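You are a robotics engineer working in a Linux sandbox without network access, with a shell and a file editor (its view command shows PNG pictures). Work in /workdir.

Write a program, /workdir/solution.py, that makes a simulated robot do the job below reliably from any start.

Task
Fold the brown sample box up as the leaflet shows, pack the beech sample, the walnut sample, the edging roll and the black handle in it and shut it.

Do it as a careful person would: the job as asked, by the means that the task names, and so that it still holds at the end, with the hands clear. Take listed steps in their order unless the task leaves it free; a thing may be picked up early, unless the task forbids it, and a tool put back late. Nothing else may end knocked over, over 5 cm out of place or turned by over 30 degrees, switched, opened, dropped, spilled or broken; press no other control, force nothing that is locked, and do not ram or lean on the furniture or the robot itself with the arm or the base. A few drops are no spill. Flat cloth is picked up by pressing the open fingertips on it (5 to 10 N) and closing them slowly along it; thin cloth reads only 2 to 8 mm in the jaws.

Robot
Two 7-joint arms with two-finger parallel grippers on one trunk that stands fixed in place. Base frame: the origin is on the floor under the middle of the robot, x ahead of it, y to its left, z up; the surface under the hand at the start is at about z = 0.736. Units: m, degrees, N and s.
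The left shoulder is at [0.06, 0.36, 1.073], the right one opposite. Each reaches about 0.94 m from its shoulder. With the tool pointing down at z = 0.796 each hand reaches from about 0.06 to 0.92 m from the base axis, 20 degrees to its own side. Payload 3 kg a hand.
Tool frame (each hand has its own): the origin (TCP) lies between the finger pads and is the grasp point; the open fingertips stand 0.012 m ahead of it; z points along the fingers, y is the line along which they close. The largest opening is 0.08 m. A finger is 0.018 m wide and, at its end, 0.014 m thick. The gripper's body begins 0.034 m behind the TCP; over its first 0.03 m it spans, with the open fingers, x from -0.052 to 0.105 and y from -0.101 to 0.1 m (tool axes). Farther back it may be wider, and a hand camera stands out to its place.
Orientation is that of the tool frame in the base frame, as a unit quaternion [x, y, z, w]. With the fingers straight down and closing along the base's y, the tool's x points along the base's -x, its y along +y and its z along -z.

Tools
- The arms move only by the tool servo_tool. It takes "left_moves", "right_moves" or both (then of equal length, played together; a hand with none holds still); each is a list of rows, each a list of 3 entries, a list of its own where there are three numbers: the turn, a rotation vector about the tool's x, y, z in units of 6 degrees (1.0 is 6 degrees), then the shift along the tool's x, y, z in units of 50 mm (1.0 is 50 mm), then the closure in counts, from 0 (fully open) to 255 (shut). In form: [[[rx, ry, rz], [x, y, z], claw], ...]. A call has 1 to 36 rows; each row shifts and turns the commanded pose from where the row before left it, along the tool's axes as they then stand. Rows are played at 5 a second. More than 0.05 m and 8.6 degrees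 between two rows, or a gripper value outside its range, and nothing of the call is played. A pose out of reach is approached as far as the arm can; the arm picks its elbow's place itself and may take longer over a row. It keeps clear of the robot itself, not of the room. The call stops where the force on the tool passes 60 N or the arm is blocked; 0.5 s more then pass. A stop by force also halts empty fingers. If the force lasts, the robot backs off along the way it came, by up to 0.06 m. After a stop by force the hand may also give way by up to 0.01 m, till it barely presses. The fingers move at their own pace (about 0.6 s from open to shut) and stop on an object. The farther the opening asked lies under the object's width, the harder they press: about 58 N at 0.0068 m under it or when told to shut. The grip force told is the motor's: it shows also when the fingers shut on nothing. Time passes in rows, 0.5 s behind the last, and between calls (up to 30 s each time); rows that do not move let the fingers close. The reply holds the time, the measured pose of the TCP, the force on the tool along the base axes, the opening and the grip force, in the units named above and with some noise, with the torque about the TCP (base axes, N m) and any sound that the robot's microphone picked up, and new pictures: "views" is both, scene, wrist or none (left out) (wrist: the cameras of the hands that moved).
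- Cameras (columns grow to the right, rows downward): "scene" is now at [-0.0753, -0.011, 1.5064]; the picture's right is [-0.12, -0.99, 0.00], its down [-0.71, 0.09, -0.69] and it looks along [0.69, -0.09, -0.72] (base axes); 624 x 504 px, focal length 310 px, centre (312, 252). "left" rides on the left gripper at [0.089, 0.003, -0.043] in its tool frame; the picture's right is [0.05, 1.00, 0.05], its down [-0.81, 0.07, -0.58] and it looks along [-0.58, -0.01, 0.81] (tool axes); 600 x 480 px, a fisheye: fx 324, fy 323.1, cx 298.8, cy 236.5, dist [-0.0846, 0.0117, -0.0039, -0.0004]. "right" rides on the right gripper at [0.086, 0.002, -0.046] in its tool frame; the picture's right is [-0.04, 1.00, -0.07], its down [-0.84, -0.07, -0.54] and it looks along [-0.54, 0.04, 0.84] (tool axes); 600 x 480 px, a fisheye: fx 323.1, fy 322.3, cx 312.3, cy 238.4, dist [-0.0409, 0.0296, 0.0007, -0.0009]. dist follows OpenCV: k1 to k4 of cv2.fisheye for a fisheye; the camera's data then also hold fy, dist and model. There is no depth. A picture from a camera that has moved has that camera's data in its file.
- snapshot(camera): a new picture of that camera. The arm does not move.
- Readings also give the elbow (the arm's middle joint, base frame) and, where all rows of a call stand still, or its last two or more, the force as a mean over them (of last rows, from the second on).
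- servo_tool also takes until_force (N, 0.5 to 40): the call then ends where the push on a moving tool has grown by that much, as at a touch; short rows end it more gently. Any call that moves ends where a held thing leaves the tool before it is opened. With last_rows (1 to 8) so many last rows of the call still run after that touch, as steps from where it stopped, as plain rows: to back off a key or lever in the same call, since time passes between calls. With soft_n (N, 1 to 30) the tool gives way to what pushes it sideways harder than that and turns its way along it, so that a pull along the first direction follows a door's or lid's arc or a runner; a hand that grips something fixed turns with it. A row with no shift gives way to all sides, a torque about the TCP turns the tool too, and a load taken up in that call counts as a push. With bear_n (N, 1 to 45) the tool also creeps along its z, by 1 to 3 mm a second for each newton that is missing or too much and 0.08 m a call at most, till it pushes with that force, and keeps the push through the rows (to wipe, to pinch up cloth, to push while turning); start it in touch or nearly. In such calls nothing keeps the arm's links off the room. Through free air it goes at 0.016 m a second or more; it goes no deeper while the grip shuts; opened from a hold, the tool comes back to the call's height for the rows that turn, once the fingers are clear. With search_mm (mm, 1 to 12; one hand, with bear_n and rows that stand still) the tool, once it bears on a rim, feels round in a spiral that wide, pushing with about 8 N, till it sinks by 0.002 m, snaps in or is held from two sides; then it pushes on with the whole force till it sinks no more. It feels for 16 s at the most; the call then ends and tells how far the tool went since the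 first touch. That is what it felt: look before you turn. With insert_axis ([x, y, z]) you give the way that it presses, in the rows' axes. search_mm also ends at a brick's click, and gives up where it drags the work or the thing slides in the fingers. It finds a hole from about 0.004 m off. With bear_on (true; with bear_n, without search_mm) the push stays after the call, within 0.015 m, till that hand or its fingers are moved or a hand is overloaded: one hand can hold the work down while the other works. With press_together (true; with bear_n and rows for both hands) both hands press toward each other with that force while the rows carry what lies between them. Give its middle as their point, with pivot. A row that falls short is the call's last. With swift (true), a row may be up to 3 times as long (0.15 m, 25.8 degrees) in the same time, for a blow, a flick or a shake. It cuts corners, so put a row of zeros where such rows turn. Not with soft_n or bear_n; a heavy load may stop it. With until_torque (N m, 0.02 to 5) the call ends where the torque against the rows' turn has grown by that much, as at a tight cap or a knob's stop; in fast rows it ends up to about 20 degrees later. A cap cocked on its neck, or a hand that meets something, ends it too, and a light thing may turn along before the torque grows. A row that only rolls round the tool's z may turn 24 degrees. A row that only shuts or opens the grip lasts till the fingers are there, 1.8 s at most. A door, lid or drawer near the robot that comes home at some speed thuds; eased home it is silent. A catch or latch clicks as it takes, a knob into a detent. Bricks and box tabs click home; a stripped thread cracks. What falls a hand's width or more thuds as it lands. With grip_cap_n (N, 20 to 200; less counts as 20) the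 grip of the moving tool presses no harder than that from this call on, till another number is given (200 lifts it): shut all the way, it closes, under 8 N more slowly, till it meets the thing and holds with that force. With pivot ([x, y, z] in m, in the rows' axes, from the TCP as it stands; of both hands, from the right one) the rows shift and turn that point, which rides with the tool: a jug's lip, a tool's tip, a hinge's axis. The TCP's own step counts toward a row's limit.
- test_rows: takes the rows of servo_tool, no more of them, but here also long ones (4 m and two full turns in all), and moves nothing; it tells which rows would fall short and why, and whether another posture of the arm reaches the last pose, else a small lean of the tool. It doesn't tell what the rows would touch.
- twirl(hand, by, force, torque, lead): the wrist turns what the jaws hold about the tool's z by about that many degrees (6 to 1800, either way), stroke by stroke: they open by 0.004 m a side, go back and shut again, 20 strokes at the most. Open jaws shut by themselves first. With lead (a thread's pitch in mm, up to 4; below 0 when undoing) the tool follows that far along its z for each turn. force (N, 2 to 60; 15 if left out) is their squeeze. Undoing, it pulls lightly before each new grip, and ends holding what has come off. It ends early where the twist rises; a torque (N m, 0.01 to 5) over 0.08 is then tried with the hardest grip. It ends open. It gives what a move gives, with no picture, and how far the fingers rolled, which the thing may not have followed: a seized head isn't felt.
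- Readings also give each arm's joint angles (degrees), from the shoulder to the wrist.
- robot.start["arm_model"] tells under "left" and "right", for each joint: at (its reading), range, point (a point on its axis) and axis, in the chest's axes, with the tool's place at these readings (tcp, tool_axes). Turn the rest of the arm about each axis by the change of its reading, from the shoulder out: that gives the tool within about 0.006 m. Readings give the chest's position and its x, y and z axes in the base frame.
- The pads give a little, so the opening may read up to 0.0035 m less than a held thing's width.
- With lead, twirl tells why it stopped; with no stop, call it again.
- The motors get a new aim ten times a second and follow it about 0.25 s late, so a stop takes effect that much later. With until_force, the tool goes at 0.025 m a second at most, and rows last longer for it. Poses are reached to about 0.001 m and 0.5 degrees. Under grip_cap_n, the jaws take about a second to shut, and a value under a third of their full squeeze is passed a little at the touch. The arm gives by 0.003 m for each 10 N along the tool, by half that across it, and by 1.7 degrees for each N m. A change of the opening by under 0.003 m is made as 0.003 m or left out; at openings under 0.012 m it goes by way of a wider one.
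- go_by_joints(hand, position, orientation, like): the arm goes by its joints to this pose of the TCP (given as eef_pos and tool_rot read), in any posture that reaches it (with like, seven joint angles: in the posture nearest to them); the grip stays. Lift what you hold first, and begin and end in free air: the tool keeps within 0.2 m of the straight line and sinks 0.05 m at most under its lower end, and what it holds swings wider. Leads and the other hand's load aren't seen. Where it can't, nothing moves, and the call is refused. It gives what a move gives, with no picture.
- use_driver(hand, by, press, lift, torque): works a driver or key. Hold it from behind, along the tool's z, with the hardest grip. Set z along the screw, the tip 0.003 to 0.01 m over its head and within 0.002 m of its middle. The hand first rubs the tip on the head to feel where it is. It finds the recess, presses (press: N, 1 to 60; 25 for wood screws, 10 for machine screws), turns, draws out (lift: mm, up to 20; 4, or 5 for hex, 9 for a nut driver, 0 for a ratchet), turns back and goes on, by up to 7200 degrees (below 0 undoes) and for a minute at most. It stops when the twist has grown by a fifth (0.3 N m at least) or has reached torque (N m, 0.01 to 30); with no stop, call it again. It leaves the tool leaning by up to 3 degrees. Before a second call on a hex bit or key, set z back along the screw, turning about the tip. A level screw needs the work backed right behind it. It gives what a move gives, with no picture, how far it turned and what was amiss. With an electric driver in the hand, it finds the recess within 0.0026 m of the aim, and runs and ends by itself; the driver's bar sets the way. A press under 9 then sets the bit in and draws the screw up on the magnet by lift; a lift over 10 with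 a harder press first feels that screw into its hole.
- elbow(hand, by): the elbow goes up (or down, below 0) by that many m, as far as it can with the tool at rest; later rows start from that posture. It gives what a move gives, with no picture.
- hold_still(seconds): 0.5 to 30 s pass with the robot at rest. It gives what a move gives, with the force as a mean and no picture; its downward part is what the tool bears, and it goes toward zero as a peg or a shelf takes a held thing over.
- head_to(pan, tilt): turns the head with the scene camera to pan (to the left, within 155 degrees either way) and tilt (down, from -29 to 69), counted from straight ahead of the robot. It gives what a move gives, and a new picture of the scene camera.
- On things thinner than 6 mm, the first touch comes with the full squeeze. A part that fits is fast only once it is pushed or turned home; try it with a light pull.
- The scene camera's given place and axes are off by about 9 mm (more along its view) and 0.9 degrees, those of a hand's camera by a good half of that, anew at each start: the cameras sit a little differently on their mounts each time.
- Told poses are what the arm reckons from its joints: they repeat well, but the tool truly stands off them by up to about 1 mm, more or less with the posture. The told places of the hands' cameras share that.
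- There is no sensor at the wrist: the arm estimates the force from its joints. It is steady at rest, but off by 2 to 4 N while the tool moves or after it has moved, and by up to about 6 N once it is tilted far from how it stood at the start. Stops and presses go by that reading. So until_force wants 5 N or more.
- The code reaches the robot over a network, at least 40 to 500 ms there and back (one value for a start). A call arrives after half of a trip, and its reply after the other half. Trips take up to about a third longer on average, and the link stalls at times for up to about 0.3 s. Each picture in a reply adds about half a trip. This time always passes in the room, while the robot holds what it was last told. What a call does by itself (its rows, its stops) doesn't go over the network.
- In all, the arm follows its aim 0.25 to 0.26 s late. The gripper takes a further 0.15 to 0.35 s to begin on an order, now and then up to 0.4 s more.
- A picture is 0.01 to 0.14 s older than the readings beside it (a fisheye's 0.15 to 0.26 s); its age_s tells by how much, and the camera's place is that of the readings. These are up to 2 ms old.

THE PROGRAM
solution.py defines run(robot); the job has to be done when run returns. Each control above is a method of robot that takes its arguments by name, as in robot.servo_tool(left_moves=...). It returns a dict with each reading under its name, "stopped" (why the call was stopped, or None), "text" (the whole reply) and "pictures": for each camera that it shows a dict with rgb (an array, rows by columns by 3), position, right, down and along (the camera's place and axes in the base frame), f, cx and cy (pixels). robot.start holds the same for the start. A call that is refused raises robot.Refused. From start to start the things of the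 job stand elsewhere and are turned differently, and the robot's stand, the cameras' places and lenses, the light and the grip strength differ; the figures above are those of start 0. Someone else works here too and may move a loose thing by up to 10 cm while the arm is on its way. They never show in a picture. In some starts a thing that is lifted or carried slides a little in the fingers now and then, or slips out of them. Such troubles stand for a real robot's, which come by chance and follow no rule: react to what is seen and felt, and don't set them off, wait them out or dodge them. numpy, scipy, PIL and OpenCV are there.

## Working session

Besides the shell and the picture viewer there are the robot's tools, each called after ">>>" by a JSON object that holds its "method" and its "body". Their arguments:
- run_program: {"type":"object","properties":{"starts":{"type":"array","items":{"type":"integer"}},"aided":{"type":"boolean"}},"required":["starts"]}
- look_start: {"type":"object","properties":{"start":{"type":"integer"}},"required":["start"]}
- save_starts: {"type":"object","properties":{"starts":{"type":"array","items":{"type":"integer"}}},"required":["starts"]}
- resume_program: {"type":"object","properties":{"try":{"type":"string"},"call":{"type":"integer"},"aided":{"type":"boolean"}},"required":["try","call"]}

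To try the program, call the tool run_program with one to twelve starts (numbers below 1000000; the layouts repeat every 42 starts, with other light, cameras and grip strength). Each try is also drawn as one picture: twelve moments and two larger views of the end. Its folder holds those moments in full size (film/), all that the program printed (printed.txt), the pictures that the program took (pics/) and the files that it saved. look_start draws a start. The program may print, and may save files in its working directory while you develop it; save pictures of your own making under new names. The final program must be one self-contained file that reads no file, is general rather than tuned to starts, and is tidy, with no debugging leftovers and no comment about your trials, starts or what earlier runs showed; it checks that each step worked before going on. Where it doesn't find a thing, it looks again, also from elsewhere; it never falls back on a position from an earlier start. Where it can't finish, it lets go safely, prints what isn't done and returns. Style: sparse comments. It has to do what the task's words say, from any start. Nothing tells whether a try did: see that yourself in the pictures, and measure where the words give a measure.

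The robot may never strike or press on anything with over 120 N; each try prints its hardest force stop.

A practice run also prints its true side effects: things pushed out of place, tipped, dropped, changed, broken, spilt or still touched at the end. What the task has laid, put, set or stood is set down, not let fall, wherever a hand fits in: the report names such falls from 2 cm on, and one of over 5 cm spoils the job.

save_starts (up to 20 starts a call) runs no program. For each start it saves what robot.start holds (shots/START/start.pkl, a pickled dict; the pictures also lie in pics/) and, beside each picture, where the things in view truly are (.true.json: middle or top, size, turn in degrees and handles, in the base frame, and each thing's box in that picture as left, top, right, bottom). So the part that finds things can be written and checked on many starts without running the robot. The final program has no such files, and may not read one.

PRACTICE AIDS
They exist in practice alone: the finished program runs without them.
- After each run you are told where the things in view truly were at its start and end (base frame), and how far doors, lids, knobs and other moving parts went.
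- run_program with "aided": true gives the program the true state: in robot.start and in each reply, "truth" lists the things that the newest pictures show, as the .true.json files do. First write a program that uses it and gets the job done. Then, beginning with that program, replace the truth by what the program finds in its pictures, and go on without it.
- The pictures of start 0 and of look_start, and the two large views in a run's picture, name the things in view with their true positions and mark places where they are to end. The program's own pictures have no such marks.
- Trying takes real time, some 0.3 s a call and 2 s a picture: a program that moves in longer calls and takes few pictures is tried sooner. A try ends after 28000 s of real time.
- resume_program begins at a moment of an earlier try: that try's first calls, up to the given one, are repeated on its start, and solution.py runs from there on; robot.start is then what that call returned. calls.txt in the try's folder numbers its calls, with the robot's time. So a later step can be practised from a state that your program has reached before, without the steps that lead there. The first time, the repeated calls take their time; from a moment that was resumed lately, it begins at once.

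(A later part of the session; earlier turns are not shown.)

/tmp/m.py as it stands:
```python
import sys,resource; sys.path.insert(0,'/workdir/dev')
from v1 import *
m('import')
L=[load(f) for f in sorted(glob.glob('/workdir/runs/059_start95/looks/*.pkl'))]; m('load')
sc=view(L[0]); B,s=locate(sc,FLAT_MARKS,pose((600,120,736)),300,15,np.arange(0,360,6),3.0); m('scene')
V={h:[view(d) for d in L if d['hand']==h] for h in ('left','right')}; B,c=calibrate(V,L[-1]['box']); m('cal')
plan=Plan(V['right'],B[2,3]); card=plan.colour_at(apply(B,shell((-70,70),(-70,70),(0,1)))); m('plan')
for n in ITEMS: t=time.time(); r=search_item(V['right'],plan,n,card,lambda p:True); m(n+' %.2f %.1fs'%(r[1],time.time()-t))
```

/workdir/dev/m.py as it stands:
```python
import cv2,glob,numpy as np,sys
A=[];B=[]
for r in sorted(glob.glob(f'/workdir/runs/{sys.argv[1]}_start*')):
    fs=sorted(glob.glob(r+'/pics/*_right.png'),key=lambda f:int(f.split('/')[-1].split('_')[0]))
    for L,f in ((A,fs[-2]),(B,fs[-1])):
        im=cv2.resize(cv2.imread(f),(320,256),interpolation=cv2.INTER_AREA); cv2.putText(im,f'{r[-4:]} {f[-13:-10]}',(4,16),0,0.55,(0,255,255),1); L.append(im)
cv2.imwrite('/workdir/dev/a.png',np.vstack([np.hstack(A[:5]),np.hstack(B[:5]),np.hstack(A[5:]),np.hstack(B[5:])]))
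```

View /workdir/dev/a.png

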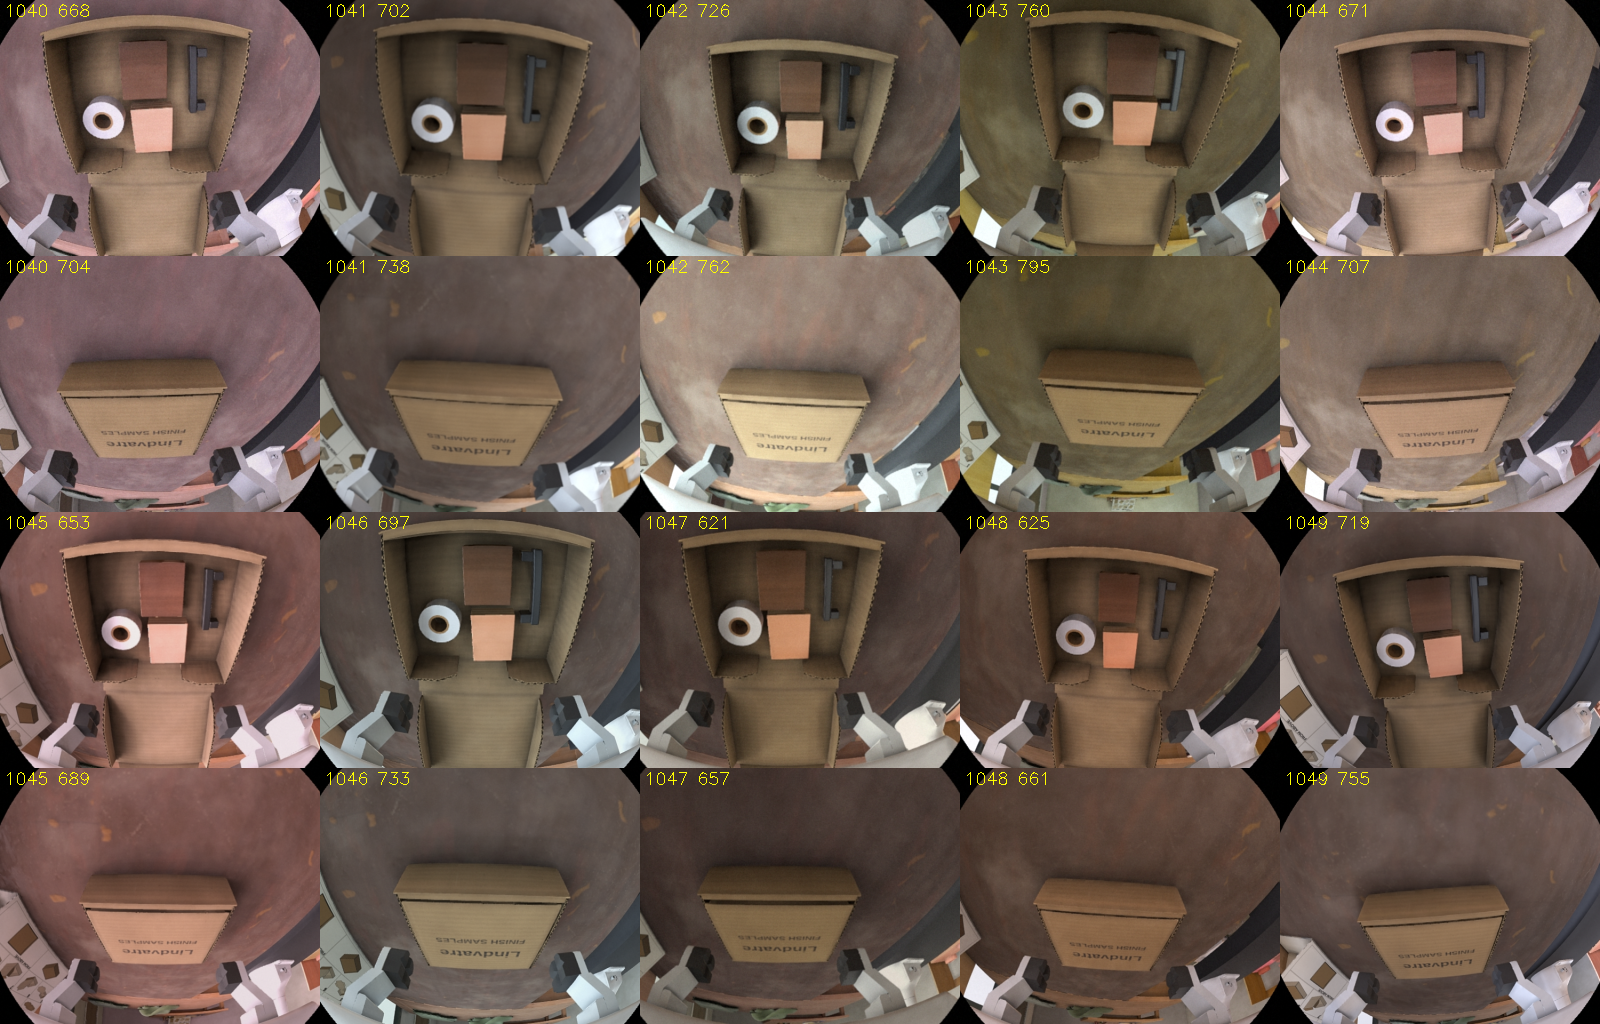

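>>> {"method": "run_program", "body": {"starts": [1050,1051,1052,1053,1054,1055,1056,1057,1058,1059]}}

```text
start 1050: the program ran to its end; ended at 1196 s after 687 calls; force stops 0; side effects: none; picture: runs/116_start1050/film.png
truly, at the start (base frame, m): brown sample box middle [0.551, 0.012, 0.737], turned 82.0 degrees; beech sample middle [0.739, -0.143, 0.745], turned -3.0 degrees; brown sample box inside top [0.549, 0.012, 0.738], turned 82.0 degrees; walnut sample middle [0.663, -0.218, 0.745], turned 61.0 degrees; edging roll middle [0.682, -0.309, 0.746], turned -154.0 degrees; black handle middle [0.889, -0.161, 0.742], turned 94.0 degrees; brown sample box right back ear middle [0.461, 0.136, 0.737], turned to 0.0 degrees (shut 90.0, open 0.0); brown sample box right side middle [0.566, 0.122, 0.737], turned to 0.0 degrees (shut 90.0, open 0.0); aerial coupler middle [0.466, -0.59, 0.754], turned -96.0 degrees; large grommet cover middle [0.534, -0.609, 0.753], turned -96.0 degrees; brown sample box back wall middle [0.445, 0.026, 0.737], turned to -0.0 degrees (shut 90.0, open 0.0); large grommet middle [0.619, -0.618, 0.75], turned -96.0 degrees; brown sample box right lid wing middle [0.356, 0.14, 0.737], turned to 0.0 degrees (shut 90.0, open 0.0); brown sample box right front ear middle [0.672, 0.108, 0.737], turned to -0.0 degrees (shut 90.0, open 0.0); brown sample box left side middle [0.536, -0.098, 0.737], turned to 0.0 degrees (shut 90.0, open 0.0); brown sample box left front ear middle [0.643, -0.112, 0.737], turned to -0.0 degrees (shut 90.0, open 0.0)
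truly, at the end (base frame, m): aerial coupler middle [0.466, -0.59, 0.754], turned -96.0 degrees; large grommet cover middle [0.534, -0.609, 0.753], turned -96.0 degrees; large grommet middle [0.619, -0.618, 0.75], turned -96.0 degrees
truly, parts that move: brown sample box right back ear turns from 90 (shut) to 0 (open) degrees: 0 at the start, -55.1 to 153.8 on the way, 90.3 at the end; brown sample box right side turns from 90 (shut) to 0 (open) degrees: 0 at the start, 0 to 153.6 on the way, 91.5 at the end; brown sample box back wall turns from 90 (shut) to 0 (open) degrees: -0 at the start, -1.3 to 90.5 on the way, 88.1 at the end; brown sample box right lid wing turns from 90 (shut) to 0 (open) degrees: 0 at the start, 0 to 155.8 on the way, 92.2 at the end; brown sample box right front ear turns from 90 (shut) to 0 (open) degrees: -0 at the start, -55.2 to 148.3 on the way, 89.6 at the end; brown sample box left side turns from 90 (shut) to 0 (open) degrees: 0 at the start, 0 to 156.1 on the way, 89.1 at the end; brown sample box left front ear turns from 90 (shut) to 0 (open) degrees: -0 at the start, -63.2 to 148.3 on the way, 89.6 at the end; brown sample box lid turns from 90 (shut) to 0 (open) degrees: 0 at the start, -2.3 to 91.1 on the way, 91.1 at the end
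The box is folded, packed and shut.

start 1051: the program ran to its end; ended at 1157 s after 678 calls; force stops 0; side effects: none; picture: runs/116_start1051/film.png
truly, at the start (base frame, m): brown sample box middle [0.561, 0.126, 0.74], turned 78.0 degrees; beech sample middle [0.806, 0.046, 0.748], turned 2.0 degrees; brown sample box inside top [0.56, 0.127, 0.741], turned 78.0 degrees; walnut sample middle [0.561, -0.17, 0.748], turned 31.0 degrees; edging roll middle [0.692, -0.074, 0.749], turned -14.0 degrees; black handle middle [0.825, -0.092, 0.744], turned -87.0 degrees; brown sample box right back ear middle [0.48, 0.256, 0.74], turned to 0.0 degrees (shut 90.0, open 0.0); brown sample box right lid wing middle [0.375, 0.268, 0.74], turned to 0.0 degrees (shut 90.0, open 0.0); brown sample box right side middle [0.584, 0.235, 0.74], turned to 0.0 degrees (shut 90.0, open 0.0); brown sample box back wall middle [0.457, 0.148, 0.74], turned to -0.0 degrees (shut 90.0, open 0.0); brown sample box lid middle [0.358, 0.168, 0.74], turned to -0.0 degrees (shut 90.0, open 0.0); brown sample box left front ear middle [0.644, -0.004, 0.74], turned to -0.0 degrees (shut 90.0, open 0.0); brown sample box right front ear middle [0.689, 0.213, 0.74], turned to -0.0 degrees (shut 90.0, open 0.0); brown sample box left back ear middle [0.435, 0.039, 0.74], turned to 0.0 degrees (shut 90.0, open 0.0); brown sample box lid flap middle [0.264, 0.188, 0.74], turned to -0.0 degrees (shut 90.0, open 0.0); brown sample box left lid wing middle [0.335, 0.07, 0.74], turned to 0.0 degrees (shut 90.0, open 0.0)
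truly, at the end (base frame, m): aerial coupler middle [0.554, -0.499, 0.757], turned -89.0 degrees; large grommet cover middle [0.624, -0.51, 0.756], turned -89.0 degrees; large grommet middle [0.709, -0.509, 0.753], turned -89.0 degrees
truly, parts that move: brown sample box right back ear turns from 90 (shut) to 0 (open) degrees: 0 at the start, -47.2 to 154 on the way, 89.5 at the end; brown sample box right lid wing turns from 90 (shut) to 0 (open) degrees: 0 at the start, 0 to 153.7 on the way, 90.7 at the end; brown sample box right side turns from 90 (shut) to 0 (open) degrees: 0 at the start, 0 to 151.4 on the way, 91.5 at the end; brown sample box back wall turns from 90 (shut) to 0 (open) degrees: -0 at the start, -1.3 to 90.5 on the way, 87.4 at the end; brown sample box lid turns from 90 (shut) to 0 (open) degrees: -0 at the start, -2.1 to 92.3 on the way, 92.3 at the end; brown sample box left front ear turns from 90 (shut) to 0 (open) degrees: -0 at the start, -53.3 to 147.4 on the way, 89.6 at the end; brown sample box right front ear turns from 90 (shut) to 0 (open) degrees: -0 at the start, -47.2 to 149.6 on the way, 89.6 at the end; brown sample box left back ear turns from 90 (shut) to 0 (open) degrees: 0 at the start, -53.2 to 154.4 on the way, 89.5 at the end
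The box is folded, packed and shut.

start 1052: the program ran to its end; ended at 1499 s after 747 calls; force stops 0; side effects: none; picture: runs/116_start1052/film.png
truly, at the start (base frame, m): brown sample box middle [0.607, 0.265, 0.737], turned 20.0 degrees; beech sample middle [0.786, -0.261, 0.744], turned -108.0 degrees; brown sample box inside top [0.606, 0.266, 0.738], turned 20.0 degrees; walnut sample middle [0.629, 0.001, 0.744], turned 92.0 degrees; edging roll middle [0.824, 0.033, 0.744], turned -38.0 degrees; black handle middle [0.606, -0.103, 0.741], turned 167.0 degrees; brown sample box left side middle [0.502, 0.227, 0.737], turned to 0.0 degrees (shut 90.0, open 0.0); brown sample box left back ear middle [0.467, 0.327, 0.737], turned to 0.0 degrees (shut 90.0, open 0.0); brown sample box back wall middle [0.571, 0.365, 0.737], turned to -0.0 degrees (shut 90.0, open 0.0); brown sample box left lid wing middle [0.441, 0.429, 0.737], turned to 0.0 degrees (shut 90.0, open 0.0); brown sample box left front ear middle [0.538, 0.126, 0.737], turned to -0.0 degrees (shut 90.0, open 0.0); brown sample box front wall middle [0.642, 0.165, 0.737], turned to -0.0 degrees (shut 90.0, open 0.0); brown sample box lid middle [0.537, 0.46, 0.737], turned to 0.0 degrees (shut 90.0, open 0.0); brown sample box right side middle [0.711, 0.302, 0.737], turned to 0.0 degrees (shut 90.0, open 0.0); brown sample box right back ear middle [0.676, 0.402, 0.737], turned to 0.0 degrees (shut 90.0, open 0.0); brown sample box wall top middle [0.652, 0.138, 0.737], turned to -0.0 degrees (shut 90.0, open 0.0)
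truly, at the end (base frame, m): brown sample box middle [0.547, 0.065, 0.737], turned 10.0 degrees; aerial coupler middle [0.582, -0.456, 0.754], turned -85.0 degrees; large grommet cover middle [0.653, -0.462, 0.753], turned -85.0 degrees; large grommet middle [0.738, -0.454, 0.75], turned -85.0 degrees
truly, parts that move: brown sample box left side turns from 90 (shut) to 0 (open) degrees: 0 at the start, 0 to 156 on the way, 90 at the end; brown sample box left back ear turns from 90 (shut) to 0 (open) degrees: 0 at the start, -63.1 to 154.5 on the way, 89.4 at the end; brown sample box back wall turns from 90 (shut) to 0 (open) degrees: -0 at the start, -1.3 to 90.5 on the way, 87.4 at the end; brown sample box left lid wing turns from 90 (shut) to 0 (open) degrees: 0 at the start, 0 to 154.3 on the way, 90.4 at the end; brown sample box left front ear turns from 90 (shut) to 0 (open) degrees: -0 at the start, -63.1 to 147.1 on the way, 89.6 at the end; brown sample box front wall turns from 90 (shut) to 0 (open) degrees: -0 at the start, -0 to 90.8 on the way, 89.4 at the end; brown sample box lid turns from 90 (shut) to 0 (open) degrees: 0 at the start, -2.4 to 92.5 on the way, 92.5 at the end; brown sample box right side turns from 90 (shut) to 0 (open) degrees: 0 at the start, 0 to 153.2 on the way, 91.3 at the end
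The box is folded, packed and shut.

start 1053: the program ran to its end; ended at 1184 s after 634 calls; force stops 0; side effects: none; picture: runs/116_start1053/film.png
truly, at the start (base frame, m): brown sample box middle [0.546, 0.1, 0.745], turned -14.0 degrees; beech sample middle [0.645, -0.274, 0.754], turned 6.0 degrees; brown sample box inside top [0.546, 0.102, 0.747], turned -14.0 degrees; walnut sample middle [0.691, -0.333, 0.754], turned -50.0 degrees; edging roll middle [0.67, -0.15, 0.753], turned -92.0 degrees; black handle middle [0.822, -0.26, 0.75], turned -165.0 degrees; brown sample box back wall middle [0.571, 0.203, 0.745], turned to -0.0 degrees (shut 90.0, open 0.0); brown sample box right back ear middle [0.679, 0.176, 0.745], turned to 0.0 degrees (shut 90.0, open 0.0); brown sample box right side middle [0.654, 0.074, 0.745], turned to 0.0 degrees (shut 90.0, open 0.0); brown sample box lid middle [0.595, 0.301, 0.745], turned to 0.0 degrees (shut 90.0, open 0.0); brown sample box left back ear middle [0.463, 0.229, 0.745], turned to 0.0 degrees (shut 90.0, open 0.0); brown sample box right lid wing middle [0.694, 0.28, 0.745], turned to 0.0 degrees (shut 90.0, open 0.0); brown sample box left side middle [0.438, 0.127, 0.745], turned to 0.0 degrees (shut 90.0, open 0.0); brown sample box left lid wing middle [0.498, 0.329, 0.745], turned to 0.0 degrees (shut 90.0, open 0.0); brown sample box front wall middle [0.521, -0.003, 0.745], turned to -0.0 degrees (shut 90.0, open 0.0); brown sample box right front ear middle [0.628, -0.031, 0.745], turned to -0.0 degrees (shut 90.0, open 0.0)
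truly, at the end (base frame, m): brown sample box inside top [0.543, 0.064, 0.747], turned 10.0 degrees; aerial coupler middle [0.546, -0.586, 0.763], turned -87.0 degrees; large grommet cover middle [0.617, -0.595, 0.762], turned -87.0 degrees; large grommet middle [0.701, -0.59, 0.759], turned -87.0 degrees
truly, parts that move: brown sample box back wall turns from 90 (shut) to 0 (open) degrees: -0 at the start, -1.3 to 90.5 on the way, 87.4 at the end; brown sample box right back ear turns from 90 (shut) to 0 (open) degrees: 0 at the start, -44.3 to 153.7 on the way, 89.5 at the end; brown sample box right side turns from 90 (shut) to 0 (open) degrees: 0 at the start, 0 to 150.7 on the way, 91.5 at the end; brown sample box lid turns from 90 (shut) to 0 (open) degrees: 0 at the start, -3 to 92.9 on the way, 92.9 at the end; brown sample box left back ear turns from 90 (shut) to 0 (open) degrees: 0 at the start, -51.3 to 153 on the way, 89.5 at the end; brown sample box right lid wing turns from 90 (shut) to 0 (open) degrees: 0 at the start, 0 to 154.8 on the way, 91.5 at the end; brown sample box left side turns from 90 (shut) to 0 (open) degrees: 0 at the start, 0 to 152.6 on the way, 91.1 at the end; brown sample box left lid wing turns from 90 (shut) to 0 (open) degrees: 0 at the start, 0 to 153.6 on the way, 90.7 at the end
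The box is folded, packed and shut.

start 1054: the program ran to its end; ended at 1228 s after 679 calls; force stops 0; side effects: none; picture: runs/116_start1054/film.png
truly, at the start (base frame, m): brown sample box middle [0.558, 0.116, 0.736], turned 1.0 degrees; beech sample middle [0.639, -0.237, 0.744], turned 51.0 degrees; brown sample box inside top [0.558, 0.118, 0.738], turned 1.0 degrees; walnut sample middle [0.686, -0.139, 0.744], turned 39.0 degrees; edging roll middle [0.759, -0.168, 0.744], turned 74.0 degrees; black handle middle [0.851, -0.031, 0.741], turned -106.0 degrees; brown sample box right back ear middle [0.666, 0.224, 0.736], turned to 0.0 degrees (shut 90.0, open 0.0); brown sample box back wall middle [0.555, 0.222, 0.736], turned to -0.0 degrees (shut 90.0, open 0.0); brown sample box right lid wing middle [0.654, 0.328, 0.736], turned to 0.0 degrees (shut 90.0, open 0.0); brown sample box right side middle [0.669, 0.118, 0.736], turned to 0.0 degrees (shut 90.0, open 0.0); brown sample box inner wall middle [0.561, -0.046, 0.736], turned to 0.0 degrees (shut 90.0, open 0.0); brown sample box lid middle [0.553, 0.323, 0.736], turned to 0.0 degrees (shut 90.0, open 0.0); brown sample box wall top middle [0.56, -0.018, 0.736], turned to -0.0 degrees (shut 90.0, open 0.0); brown sample box left back ear middle [0.445, 0.22, 0.736], turned to 0.0 degrees (shut 90.0, open 0.0); aerial coupler middle [0.544, -0.499, 0.754], turned -87.0 degrees; leaflet middle [0.927, 0.231, 0.868], turned -86.0 degrees
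truly, at the end (base frame, m): brown sample box middle [0.547, 0.064, 0.736], turned 10.0 degrees; aerial coupler middle [0.544, -0.499, 0.754], turned -87.0 degrees; large grommet cover middle [0.615, -0.507, 0.753], turned -87.0 degrees; large grommet middle [0.7, -0.503, 0.75], turned -87.0 degrees
truly, parts that move: brown sample box right back ear turns from 90 (shut) to 0 (open) degrees: 0 at the start, -54.9 to 153.6 on the way, 89.5 at the end; brown sample box back wall turns from 90 (shut) to 0 (open) degrees: -0 at the start, -1.3 to 90.5 on the way, 87.4 at the end; brown sample box right lid wing turns from 90 (shut) to 0 (open) degrees: 0 at the start, 0 to 153.8 on the way, 90.5 at the end; brown sample box right side turns from 90 (shut) to 0 (open) degrees: 0 at the start, 0 to 153.6 on the way, 91.5 at the end; brown sample box inner wall turns from 90 (shut) to 0 (open) degrees: 0 at the start, 0 to 110 on the way, 89.1 at the end; brown sample box lid turns from 90 (shut) to 0 (open) degrees: 0 at the start, -3.1 to 92.2 on the way, 92.2 at the end; brown sample box wall top turns from 90 (shut) to 0 (open) degrees: -0 at the start, -0 to 97.4 on the way, 90.1 at the end; brown sample box left back ear turns from 90 (shut) to 0 (open) degrees: 0 at the start, -56.3 to 154.1 on the way, 89.4 at the end
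The box is folded, packed and shut.

start 1055: the program ran to its end; ended at 1164 s after 608 calls; force stops 0; side effects: none; picture: runs/116_start1055/film.png
truly, at the start (base frame, m): brown sample box middle [0.589, 0.085, 0.745], turned 146.0 degrees; beech sample middle [0.687, -0.238, 0.753], turned 99.0 degrees; brown sample box inside top [0.589, 0.084, 0.747], turned 146.0 degrees; walnut sample middle [0.804, -0.152, 0.753], turned -75.0 degrees; edging roll middle [0.631, -0.322, 0.754], turned -63.0 degrees; black handle middle [0.743, -0.37, 0.75], turned 132.0 degrees; brown sample box right back ear middle [0.438, 0.06, 0.745], turned to 0.0 degrees (shut 90.0, open 0.0); brown sample box left lid wing middle [0.554, -0.146, 0.745], turned to 0.0 degrees (shut 90.0, open 0.0); brown sample box lid flap middle [0.418, -0.166, 0.745], turned to 0.0 degrees (shut 90.0, open 0.0); brown sample box right side middle [0.498, 0.148, 0.745], turned to 0.0 degrees (shut 90.0, open 0.0); brown sample box back wall middle [0.529, -0.003, 0.745], turned to -0.0 degrees (shut 90.0, open 0.0); brown sample box right lid wing middle [0.387, -0.032, 0.745], turned to 0.0 degrees (shut 90.0, open 0.0); brown sample box lid middle [0.472, -0.086, 0.745], turned to 0.0 degrees (shut 90.0, open 0.0); brown sample box right front ear middle [0.559, 0.236, 0.745], turned to -0.0 degrees (shut 90.0, open 0.0); brown sample box front wall middle [0.65, 0.173, 0.745], turned to -0.0 degrees (shut 90.0, open 0.0); aerial coupler middle [0.522, -0.567, 0.762], turned -95.0 degrees
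truly, at the end (base frame, m): brown sample box inside top [0.544, 0.064, 0.747], turned 10.0 degrees; aerial coupler middle [0.522, -0.567, 0.762], turned -95.0 degrees; large grommet cover middle [0.591, -0.585, 0.761], turned -95.0 degrees; large grommet middle [0.675, -0.592, 0.758], turned -95.0 degrees
truly, parts that move: brown sample box right back ear turns from 90 (shut) to 0 (open) degrees: 0 at the start, -54.7 to 154.2 on the way, 89.5 at the end; brown sample box left lid wing turns from 90 (shut) to 0 (open) degrees: 0 at the start, 0 to 155.7 on the way, 92 at the end; brown sample box lid flap turns from 90 (shut) to 0 (open) degrees: 0 at the start, 0 to 105 on the way, 87.7 at the end; brown sample box right side turns from 90 (shut) to 0 (open) degrees: 0 at the start, 0 to 153.5 on the way, 91.1 at the end; brown sample box back wall turns from 90 (shut) to 0 (open) degrees: -0 at the start, -1.3 to 90.5 on the way, 87.4 at the end; brown sample box right lid wing turns from 90 (shut) to 0 (open) degrees: 0 at the start, 0 to 154.4 on the way, 91.4 at the end; brown sample box lid turns from 90 (shut) to 0 (open) degrees: 0 at the start, -3.5 to 91.8 on the way, 91.8 at the end; brown sample box right front ear turns from 90 (shut) to 0 (open) degrees: -0 at the start, -54.7 to 146.4 on the way, 89.6 at the end
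The box is folded, packed and shut.

start 1056: the program ran to its end; ended at 1447 s after 691 calls; force stops 0; side effects: none; picture: runs/116_start1056/film.png
truly, at the start (base frame, m): brown sample box middle [0.676, 0.177, 0.738], turned 33.0 degrees; beech sample middle [0.817, -0.293, 0.745], turned 107.0 degrees; brown sample box inside top [0.675, 0.178, 0.74], turned 33.0 degrees; walnut sample middle [0.562, -0.114, 0.745], turned 150.0 degrees; edging roll middle [0.767, -0.17, 0.747], turned 13.0 degrees; black handle middle [0.481, -0.233, 0.743], turned -88.0 degrees; brown sample box left back ear middle [0.525, 0.205, 0.738], turned to 0.0 degrees (shut 90.0, open 0.0); brown sample box left side middle [0.583, 0.116, 0.738], turned to 0.0 degrees (shut 90.0, open 0.0); brown sample box back wall middle [0.618, 0.266, 0.738], turned to -0.0 degrees (shut 90.0, open 0.0); aerial coupler middle [0.476, -0.541, 0.756], turned -96.0 degrees; brown sample box left lid wing middle [0.477, 0.298, 0.738], turned to 0.0 degrees (shut 90.0, open 0.0); brown sample box lid middle [0.563, 0.351, 0.738], turned to 0.0 degrees (shut 90.0, open 0.0); brown sample box left front ear middle [0.642, 0.026, 0.738], turned to -0.0 degrees (shut 90.0, open 0.0); large grommet cover middle [0.545, -0.561, 0.755], turned -96.0 degrees; brown sample box front wall middle [0.734, 0.088, 0.738], turned to -0.0 degrees (shut 90.0, open 0.0); brown sample box right back ear middle [0.711, 0.326, 0.738], turned to 0.0 degrees (shut 90.0, open 0.0)
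truly, at the end (base frame, m): brown sample box middle [0.548, 0.069, 0.738], turned 10.0 degrees; brown sample box inside top [0.547, 0.071, 0.74], turned 10.0 degrees; aerial coupler middle [0.476, -0.541, 0.756], turned -96.0 degrees; large grommet cover middle [0.545, -0.561, 0.755], turned -96.0 degrees; large grommet middle [0.629, -0.57, 0.752], turned -96.0 degrees
truly, parts that move: brown sample box left back ear turns from 90 (shut) to 0 (open) degrees: 0 at the start, -68 to 155.3 on the way, 89.9 at the end; brown sample box left side turns from 90 (shut) to 0 (open) degrees: 0 at the start, 0 to 157.5 on the way, 89.2 at the end; brown sample box back wall turns from 90 (shut) to 0 (open) degrees: -0 at the start, -1.3 to 90.6 on the way, 87.4 at the end; brown sample box left lid wing turns from 90 (shut) to 0 (open) degrees: 0 at the start, 0 to 154.1 on the way, 91.3 at the end; brown sample box lid turns from 90 (shut) to 0 (open) degrees: 0 at the start, -2.6 to 91.8 on the way, 91.8 at the end; brown sample box left front ear turns from 90 (shut) to 0 (open) degrees: -0 at the start, -68.1 to 149.1 on the way, 89.6 at the end; brown sample box front wall turns from 90 (shut) to 0 (open) degrees: -0 at the start, -0 to 90.7 on the way, 89.4 at the end; brown sample box right back ear turns from 90 (shut) to 0 (open) degrees: 0 at the start, -64 to 154.5 on the way, 90.5 at the end
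The box is folded, packed and shut.

start 1057: the program ran to its end; ended at 1055 s after 608 calls; force stops 0; side effects: none; picture: runs/116_start1057/film.png
truly, at the start (base frame, m): brown sample box middle [0.569, 0.203, 0.751], turned 99.0 degrees; beech sample middle [0.769, -0.117, 0.759], turned -88.0 degrees; brown sample box inside top [0.567, 0.203, 0.752], turned 99.0 degrees; walnut sample middle [0.618, -0.124, 0.759], turned -23.0 degrees; edging roll middle [0.514, -0.207, 0.759], turned 138.0 degrees; black handle middle [0.734, -0.243, 0.756], turned 36.0 degrees; brown sample box front wall middle [0.673, 0.22, 0.751], turned to -0.0 degrees (shut 90.0, open 0.0); brown sample box left side middle [0.587, 0.094, 0.751], turned to 0.0 degrees (shut 90.0, open 0.0); brown sample box wall top middle [0.701, 0.225, 0.751], turned to -0.0 degrees (shut 90.0, open 0.0); brown sample box right side middle [0.551, 0.313, 0.751], turned to 0.0 degrees (shut 90.0, open 0.0); brown sample box left front ear middle [0.693, 0.111, 0.751], turned to -0.0 degrees (shut 90.0, open 0.0); brown sample box back wall middle [0.464, 0.186, 0.751], turned to -0.0 degrees (shut 90.0, open 0.0); brown sample box inner wall middle [0.728, 0.229, 0.751], turned to 0.0 degrees (shut 90.0, open 0.0); brown sample box right front ear middle [0.657, 0.33, 0.751], turned to -0.0 degrees (shut 90.0, open 0.0); brown sample box left back ear middle [0.482, 0.077, 0.751], turned to 0.0 degrees (shut 90.0, open 0.0); brown sample box right back ear middle [0.446, 0.296, 0.751], turned to 0.0 degrees (shut 90.0, open 0.0)
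truly, at the end (base frame, m): brown sample box middle [0.545, 0.064, 0.751], turned 10.0 degrees; brown sample box inside top [0.544, 0.066, 0.752], turned 10.0 degrees; aerial coupler middle [0.444, -0.504, 0.768], turned -96.0 degrees; large grommet cover middle [0.512, -0.523, 0.767], turned -96.0 degrees; large grommet middle [0.597, -0.533, 0.764], turned -96.0 degrees
truly, parts that move: brown sample box front wall turns from 90 (shut) to 0 (open) degrees: -0 at the start, -0 to 90.9 on the way, 89.4 at the end; brown sample box left side turns from 90 (shut) to 0 (open) degrees: 0 at the start, 0 to 156.2 on the way, 90.9 at the end; brown sample box wall top turns from 90 (shut) to 0 (open) degrees: -0 at the start, -0 to 97.6 on the way, 90.4 at the end; brown sample box right side turns from 90 (shut) to 0 (open) degrees: 0 at the start, 0 to 152.2 on the way, 91.5 at the end; brown sample box left front ear turns from 90 (shut) to 0 (open) degrees: -0 at the start, -63.7 to 146.1 on the way, 89.6 at the end; brown sample box back wall turns from 90 (shut) to 0 (open) degrees: -0 at the start, -1.3 to 90.5 on the way, 87.4 at the end; brown sample box inner wall turns from 90 (shut) to 0 (open) degrees: 0 at the start, 0 to 110.1 on the way, 88.8 at the end; brown sample box right front ear turns from 90 (shut) to 0 (open) degrees: -0 at the start, -50.2 to 146.1 on the way, 89.6 at the end
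The box is folded, packed and shut.

start 1058: the program ran to its end; ended at 1321 s after 713 calls; force stops 0; side effects: none; picture: runs/116_start1058/film.png
truly, at the start (base frame, m): brown sample box middle [0.557, 0.146, 0.74], turned -15.0 degrees; beech sample middle [0.469, -0.07, 0.748], turned -36.0 degrees; brown sample box inside top [0.558, 0.147, 0.741], turned -15.0 degrees; walnut sample middle [0.768, 0.04, 0.748], turned 175.0 degrees; edging roll middle [0.647, -0.162, 0.748], turned 7.0 degrees; black handle middle [0.862, -0.009, 0.744], turned 60.0 degrees; brown sample box back wall middle [0.586, 0.248, 0.74], turned to -0.0 degrees (shut 90.0, open 0.0); brown sample box left back ear middle [0.478, 0.277, 0.74], turned to 0.0 degrees (shut 90.0, open 0.0); brown sample box left side middle [0.45, 0.175, 0.74], turned to 0.0 degrees (shut 90.0, open 0.0); brown sample box lid middle [0.612, 0.346, 0.74], turned to 0.0 degrees (shut 90.0, open 0.0); brown sample box right back ear middle [0.692, 0.218, 0.74], turned to 0.0 degrees (shut 90.0, open 0.0); aerial coupler middle [0.499, -0.431, 0.757], turned -91.0 degrees; brown sample box left lid wing middle [0.516, 0.375, 0.74], turned to 0.0 degrees (shut 90.0, open 0.0); brown sample box right side middle [0.664, 0.116, 0.74], turned to 0.0 degrees (shut 90.0, open 0.0); brown sample box front wall middle [0.529, 0.043, 0.74], turned to -0.0 degrees (shut 90.0, open 0.0); large grommet cover middle [0.569, -0.444, 0.756], turned -91.0 degrees
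truly, at the end (base frame, m): brown sample box inside top [0.545, 0.067, 0.741], turned 10.0 degrees; aerial coupler middle [0.499, -0.431, 0.757], turned -91.0 degrees; large grommet cover middle [0.569, -0.444, 0.756], turned -91.0 degrees; large grommet middle [0.654, -0.445, 0.753], turned -91.0 degrees
truly, parts that move: brown sample box back wall turns from 90 (shut) to 0 (open) degrees: -0 at the start, -1.4 to 90.5 on the way, 87.4 at the end; brown sample box left back ear turns from 90 (shut) to 0 (open) degrees: 0 at the start, -55.6 to 153.2 on the way, 89.5 at the end; brown sample box left side turns from 90 (shut) to 0 (open) degrees: 0 at the start, 0 to 153.8 on the way, 90.4 at the end; brown sample box lid turns from 90 (shut) to 0 (open) degrees: 0 at the start, -2.5 to 92.4 on the way, 92.4 at the end; brown sample box right back ear turns from 90 (shut) to 0 (open) degrees: 0 at the start, -56.4 to 153.7 on the way, 89.5 at the end; brown sample box left lid wing turns from 90 (shut) to 0 (open) degrees: 0 at the start, 0 to 154.1 on the way, 91 at the end; brown sample box right side turns from 90 (shut) to 0 (open) degrees: 0 at the start, 0 to 154 on the way, 91.5 at the end; brown sample box front wall turns from 90 (shut) to 0 (open) degrees: -0 at the start, -0 to 90.8 on the way, 89.4 at the end
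The box is folded, packed and shut.

start 1059: the program ran to its end; ended at 1311 s after 676 calls; force stops 0; side effects: none; picture: runs/116_start1059/film.png
truly, at the start (base frame, m): brown sample box middle [0.645, 0.31, 0.744], turned 20.0 degrees; beech sample middle [0.509, -0.046, 0.752], turned -12.0 degrees; brown sample box inside top [0.644, 0.312, 0.745], turned 20.0 degrees; walnut sample middle [0.672, -0.044, 0.752], turned -61.0 degrees; edging roll middle [0.493, 0.079, 0.751], turned 45.0 degrees; black handle middle [0.738, -0.127, 0.748], turned -166.0 degrees; brown sample box left back ear middle [0.504, 0.371, 0.744], turned to 0.0 degrees (shut 90.0, open 0.0); brown sample box left side middle [0.54, 0.271, 0.744], turned to 0.0 degrees (shut 90.0, open 0.0); brown sample box back wall middle [0.608, 0.41, 0.744], turned to -0.0 degrees (shut 90.0, open 0.0); brown sample box left lid wing middle [0.477, 0.472, 0.744], turned to 0.0 degrees (shut 90.0, open 0.0); brown sample box lid middle [0.572, 0.504, 0.744], turned to 0.0 degrees (shut 90.0, open 0.0); large grommet cover middle [0.649, -0.415, 0.76], turned -84.0 degrees; aerial coupler middle [0.578, -0.41, 0.761], turned -84.0 degrees; brown sample box left front ear middle [0.578, 0.171, 0.744], turned to -0.0 degrees (shut 90.0, open 0.0); brown sample box right back ear middle [0.712, 0.448, 0.744], turned to 0.0 degrees (shut 90.0, open 0.0); brown sample box front wall middle [0.682, 0.21, 0.744], turned to -0.0 degrees (shut 90.0, open 0.0)
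truly, at the end (base frame, m): aerial coupler middle [0.578, -0.41, 0.761], turned -84.0 degrees; large grommet cover middle [0.649, -0.415, 0.76], turned -84.0 degrees; large grommet middle [0.734, -0.406, 0.757], turned -84.0 degrees
truly, parts that move: brown sample box left back ear turns from 90 (shut) to 0 (open) degrees: 0 at the start, -55.3 to 155.8 on the way, 89.5 at the end; brown sample box left side turns from 90 (shut) to 0 (open) degrees: 0 at the start, 0 to 153.7 on the way, 90.5 at the end; brown sample box back wall turns from 90 (shut) to 0 (open) degrees: -0 at the start, -1.4 to 90.6 on the way, 87.5 at the end; brown sample box left lid wing turns from 90 (shut) to 0 (open) degrees: 0 at the start, 0 to 153.6 on the way, 90.7 at the end; brown sample box lid turns from 90 (shut) to 0 (open) degrees: 0 at the start, -3.2 to 93.2 on the way, 93.2 at the end; brown sample box left front ear turns from 90 (shut) to 0 (open) degrees: -0 at the start, -55.4 to 149.8 on the way, 89.6 at the end; brown sample box right back ear turns from 90 (shut) to 0 (open) degrees: 0 at the start, -57.6 to 156 on the way, 89.5 at the end; brown sample box front wall turns from 90 (shut) to 0 (open) degrees: -0 at the start, -0 to 90.9 on the way, 89.4 at the end
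The box is folded, packed and shut.
```

```bash
cd /workdir && python3 dev/m.py 116
```

```text
(no output)
```

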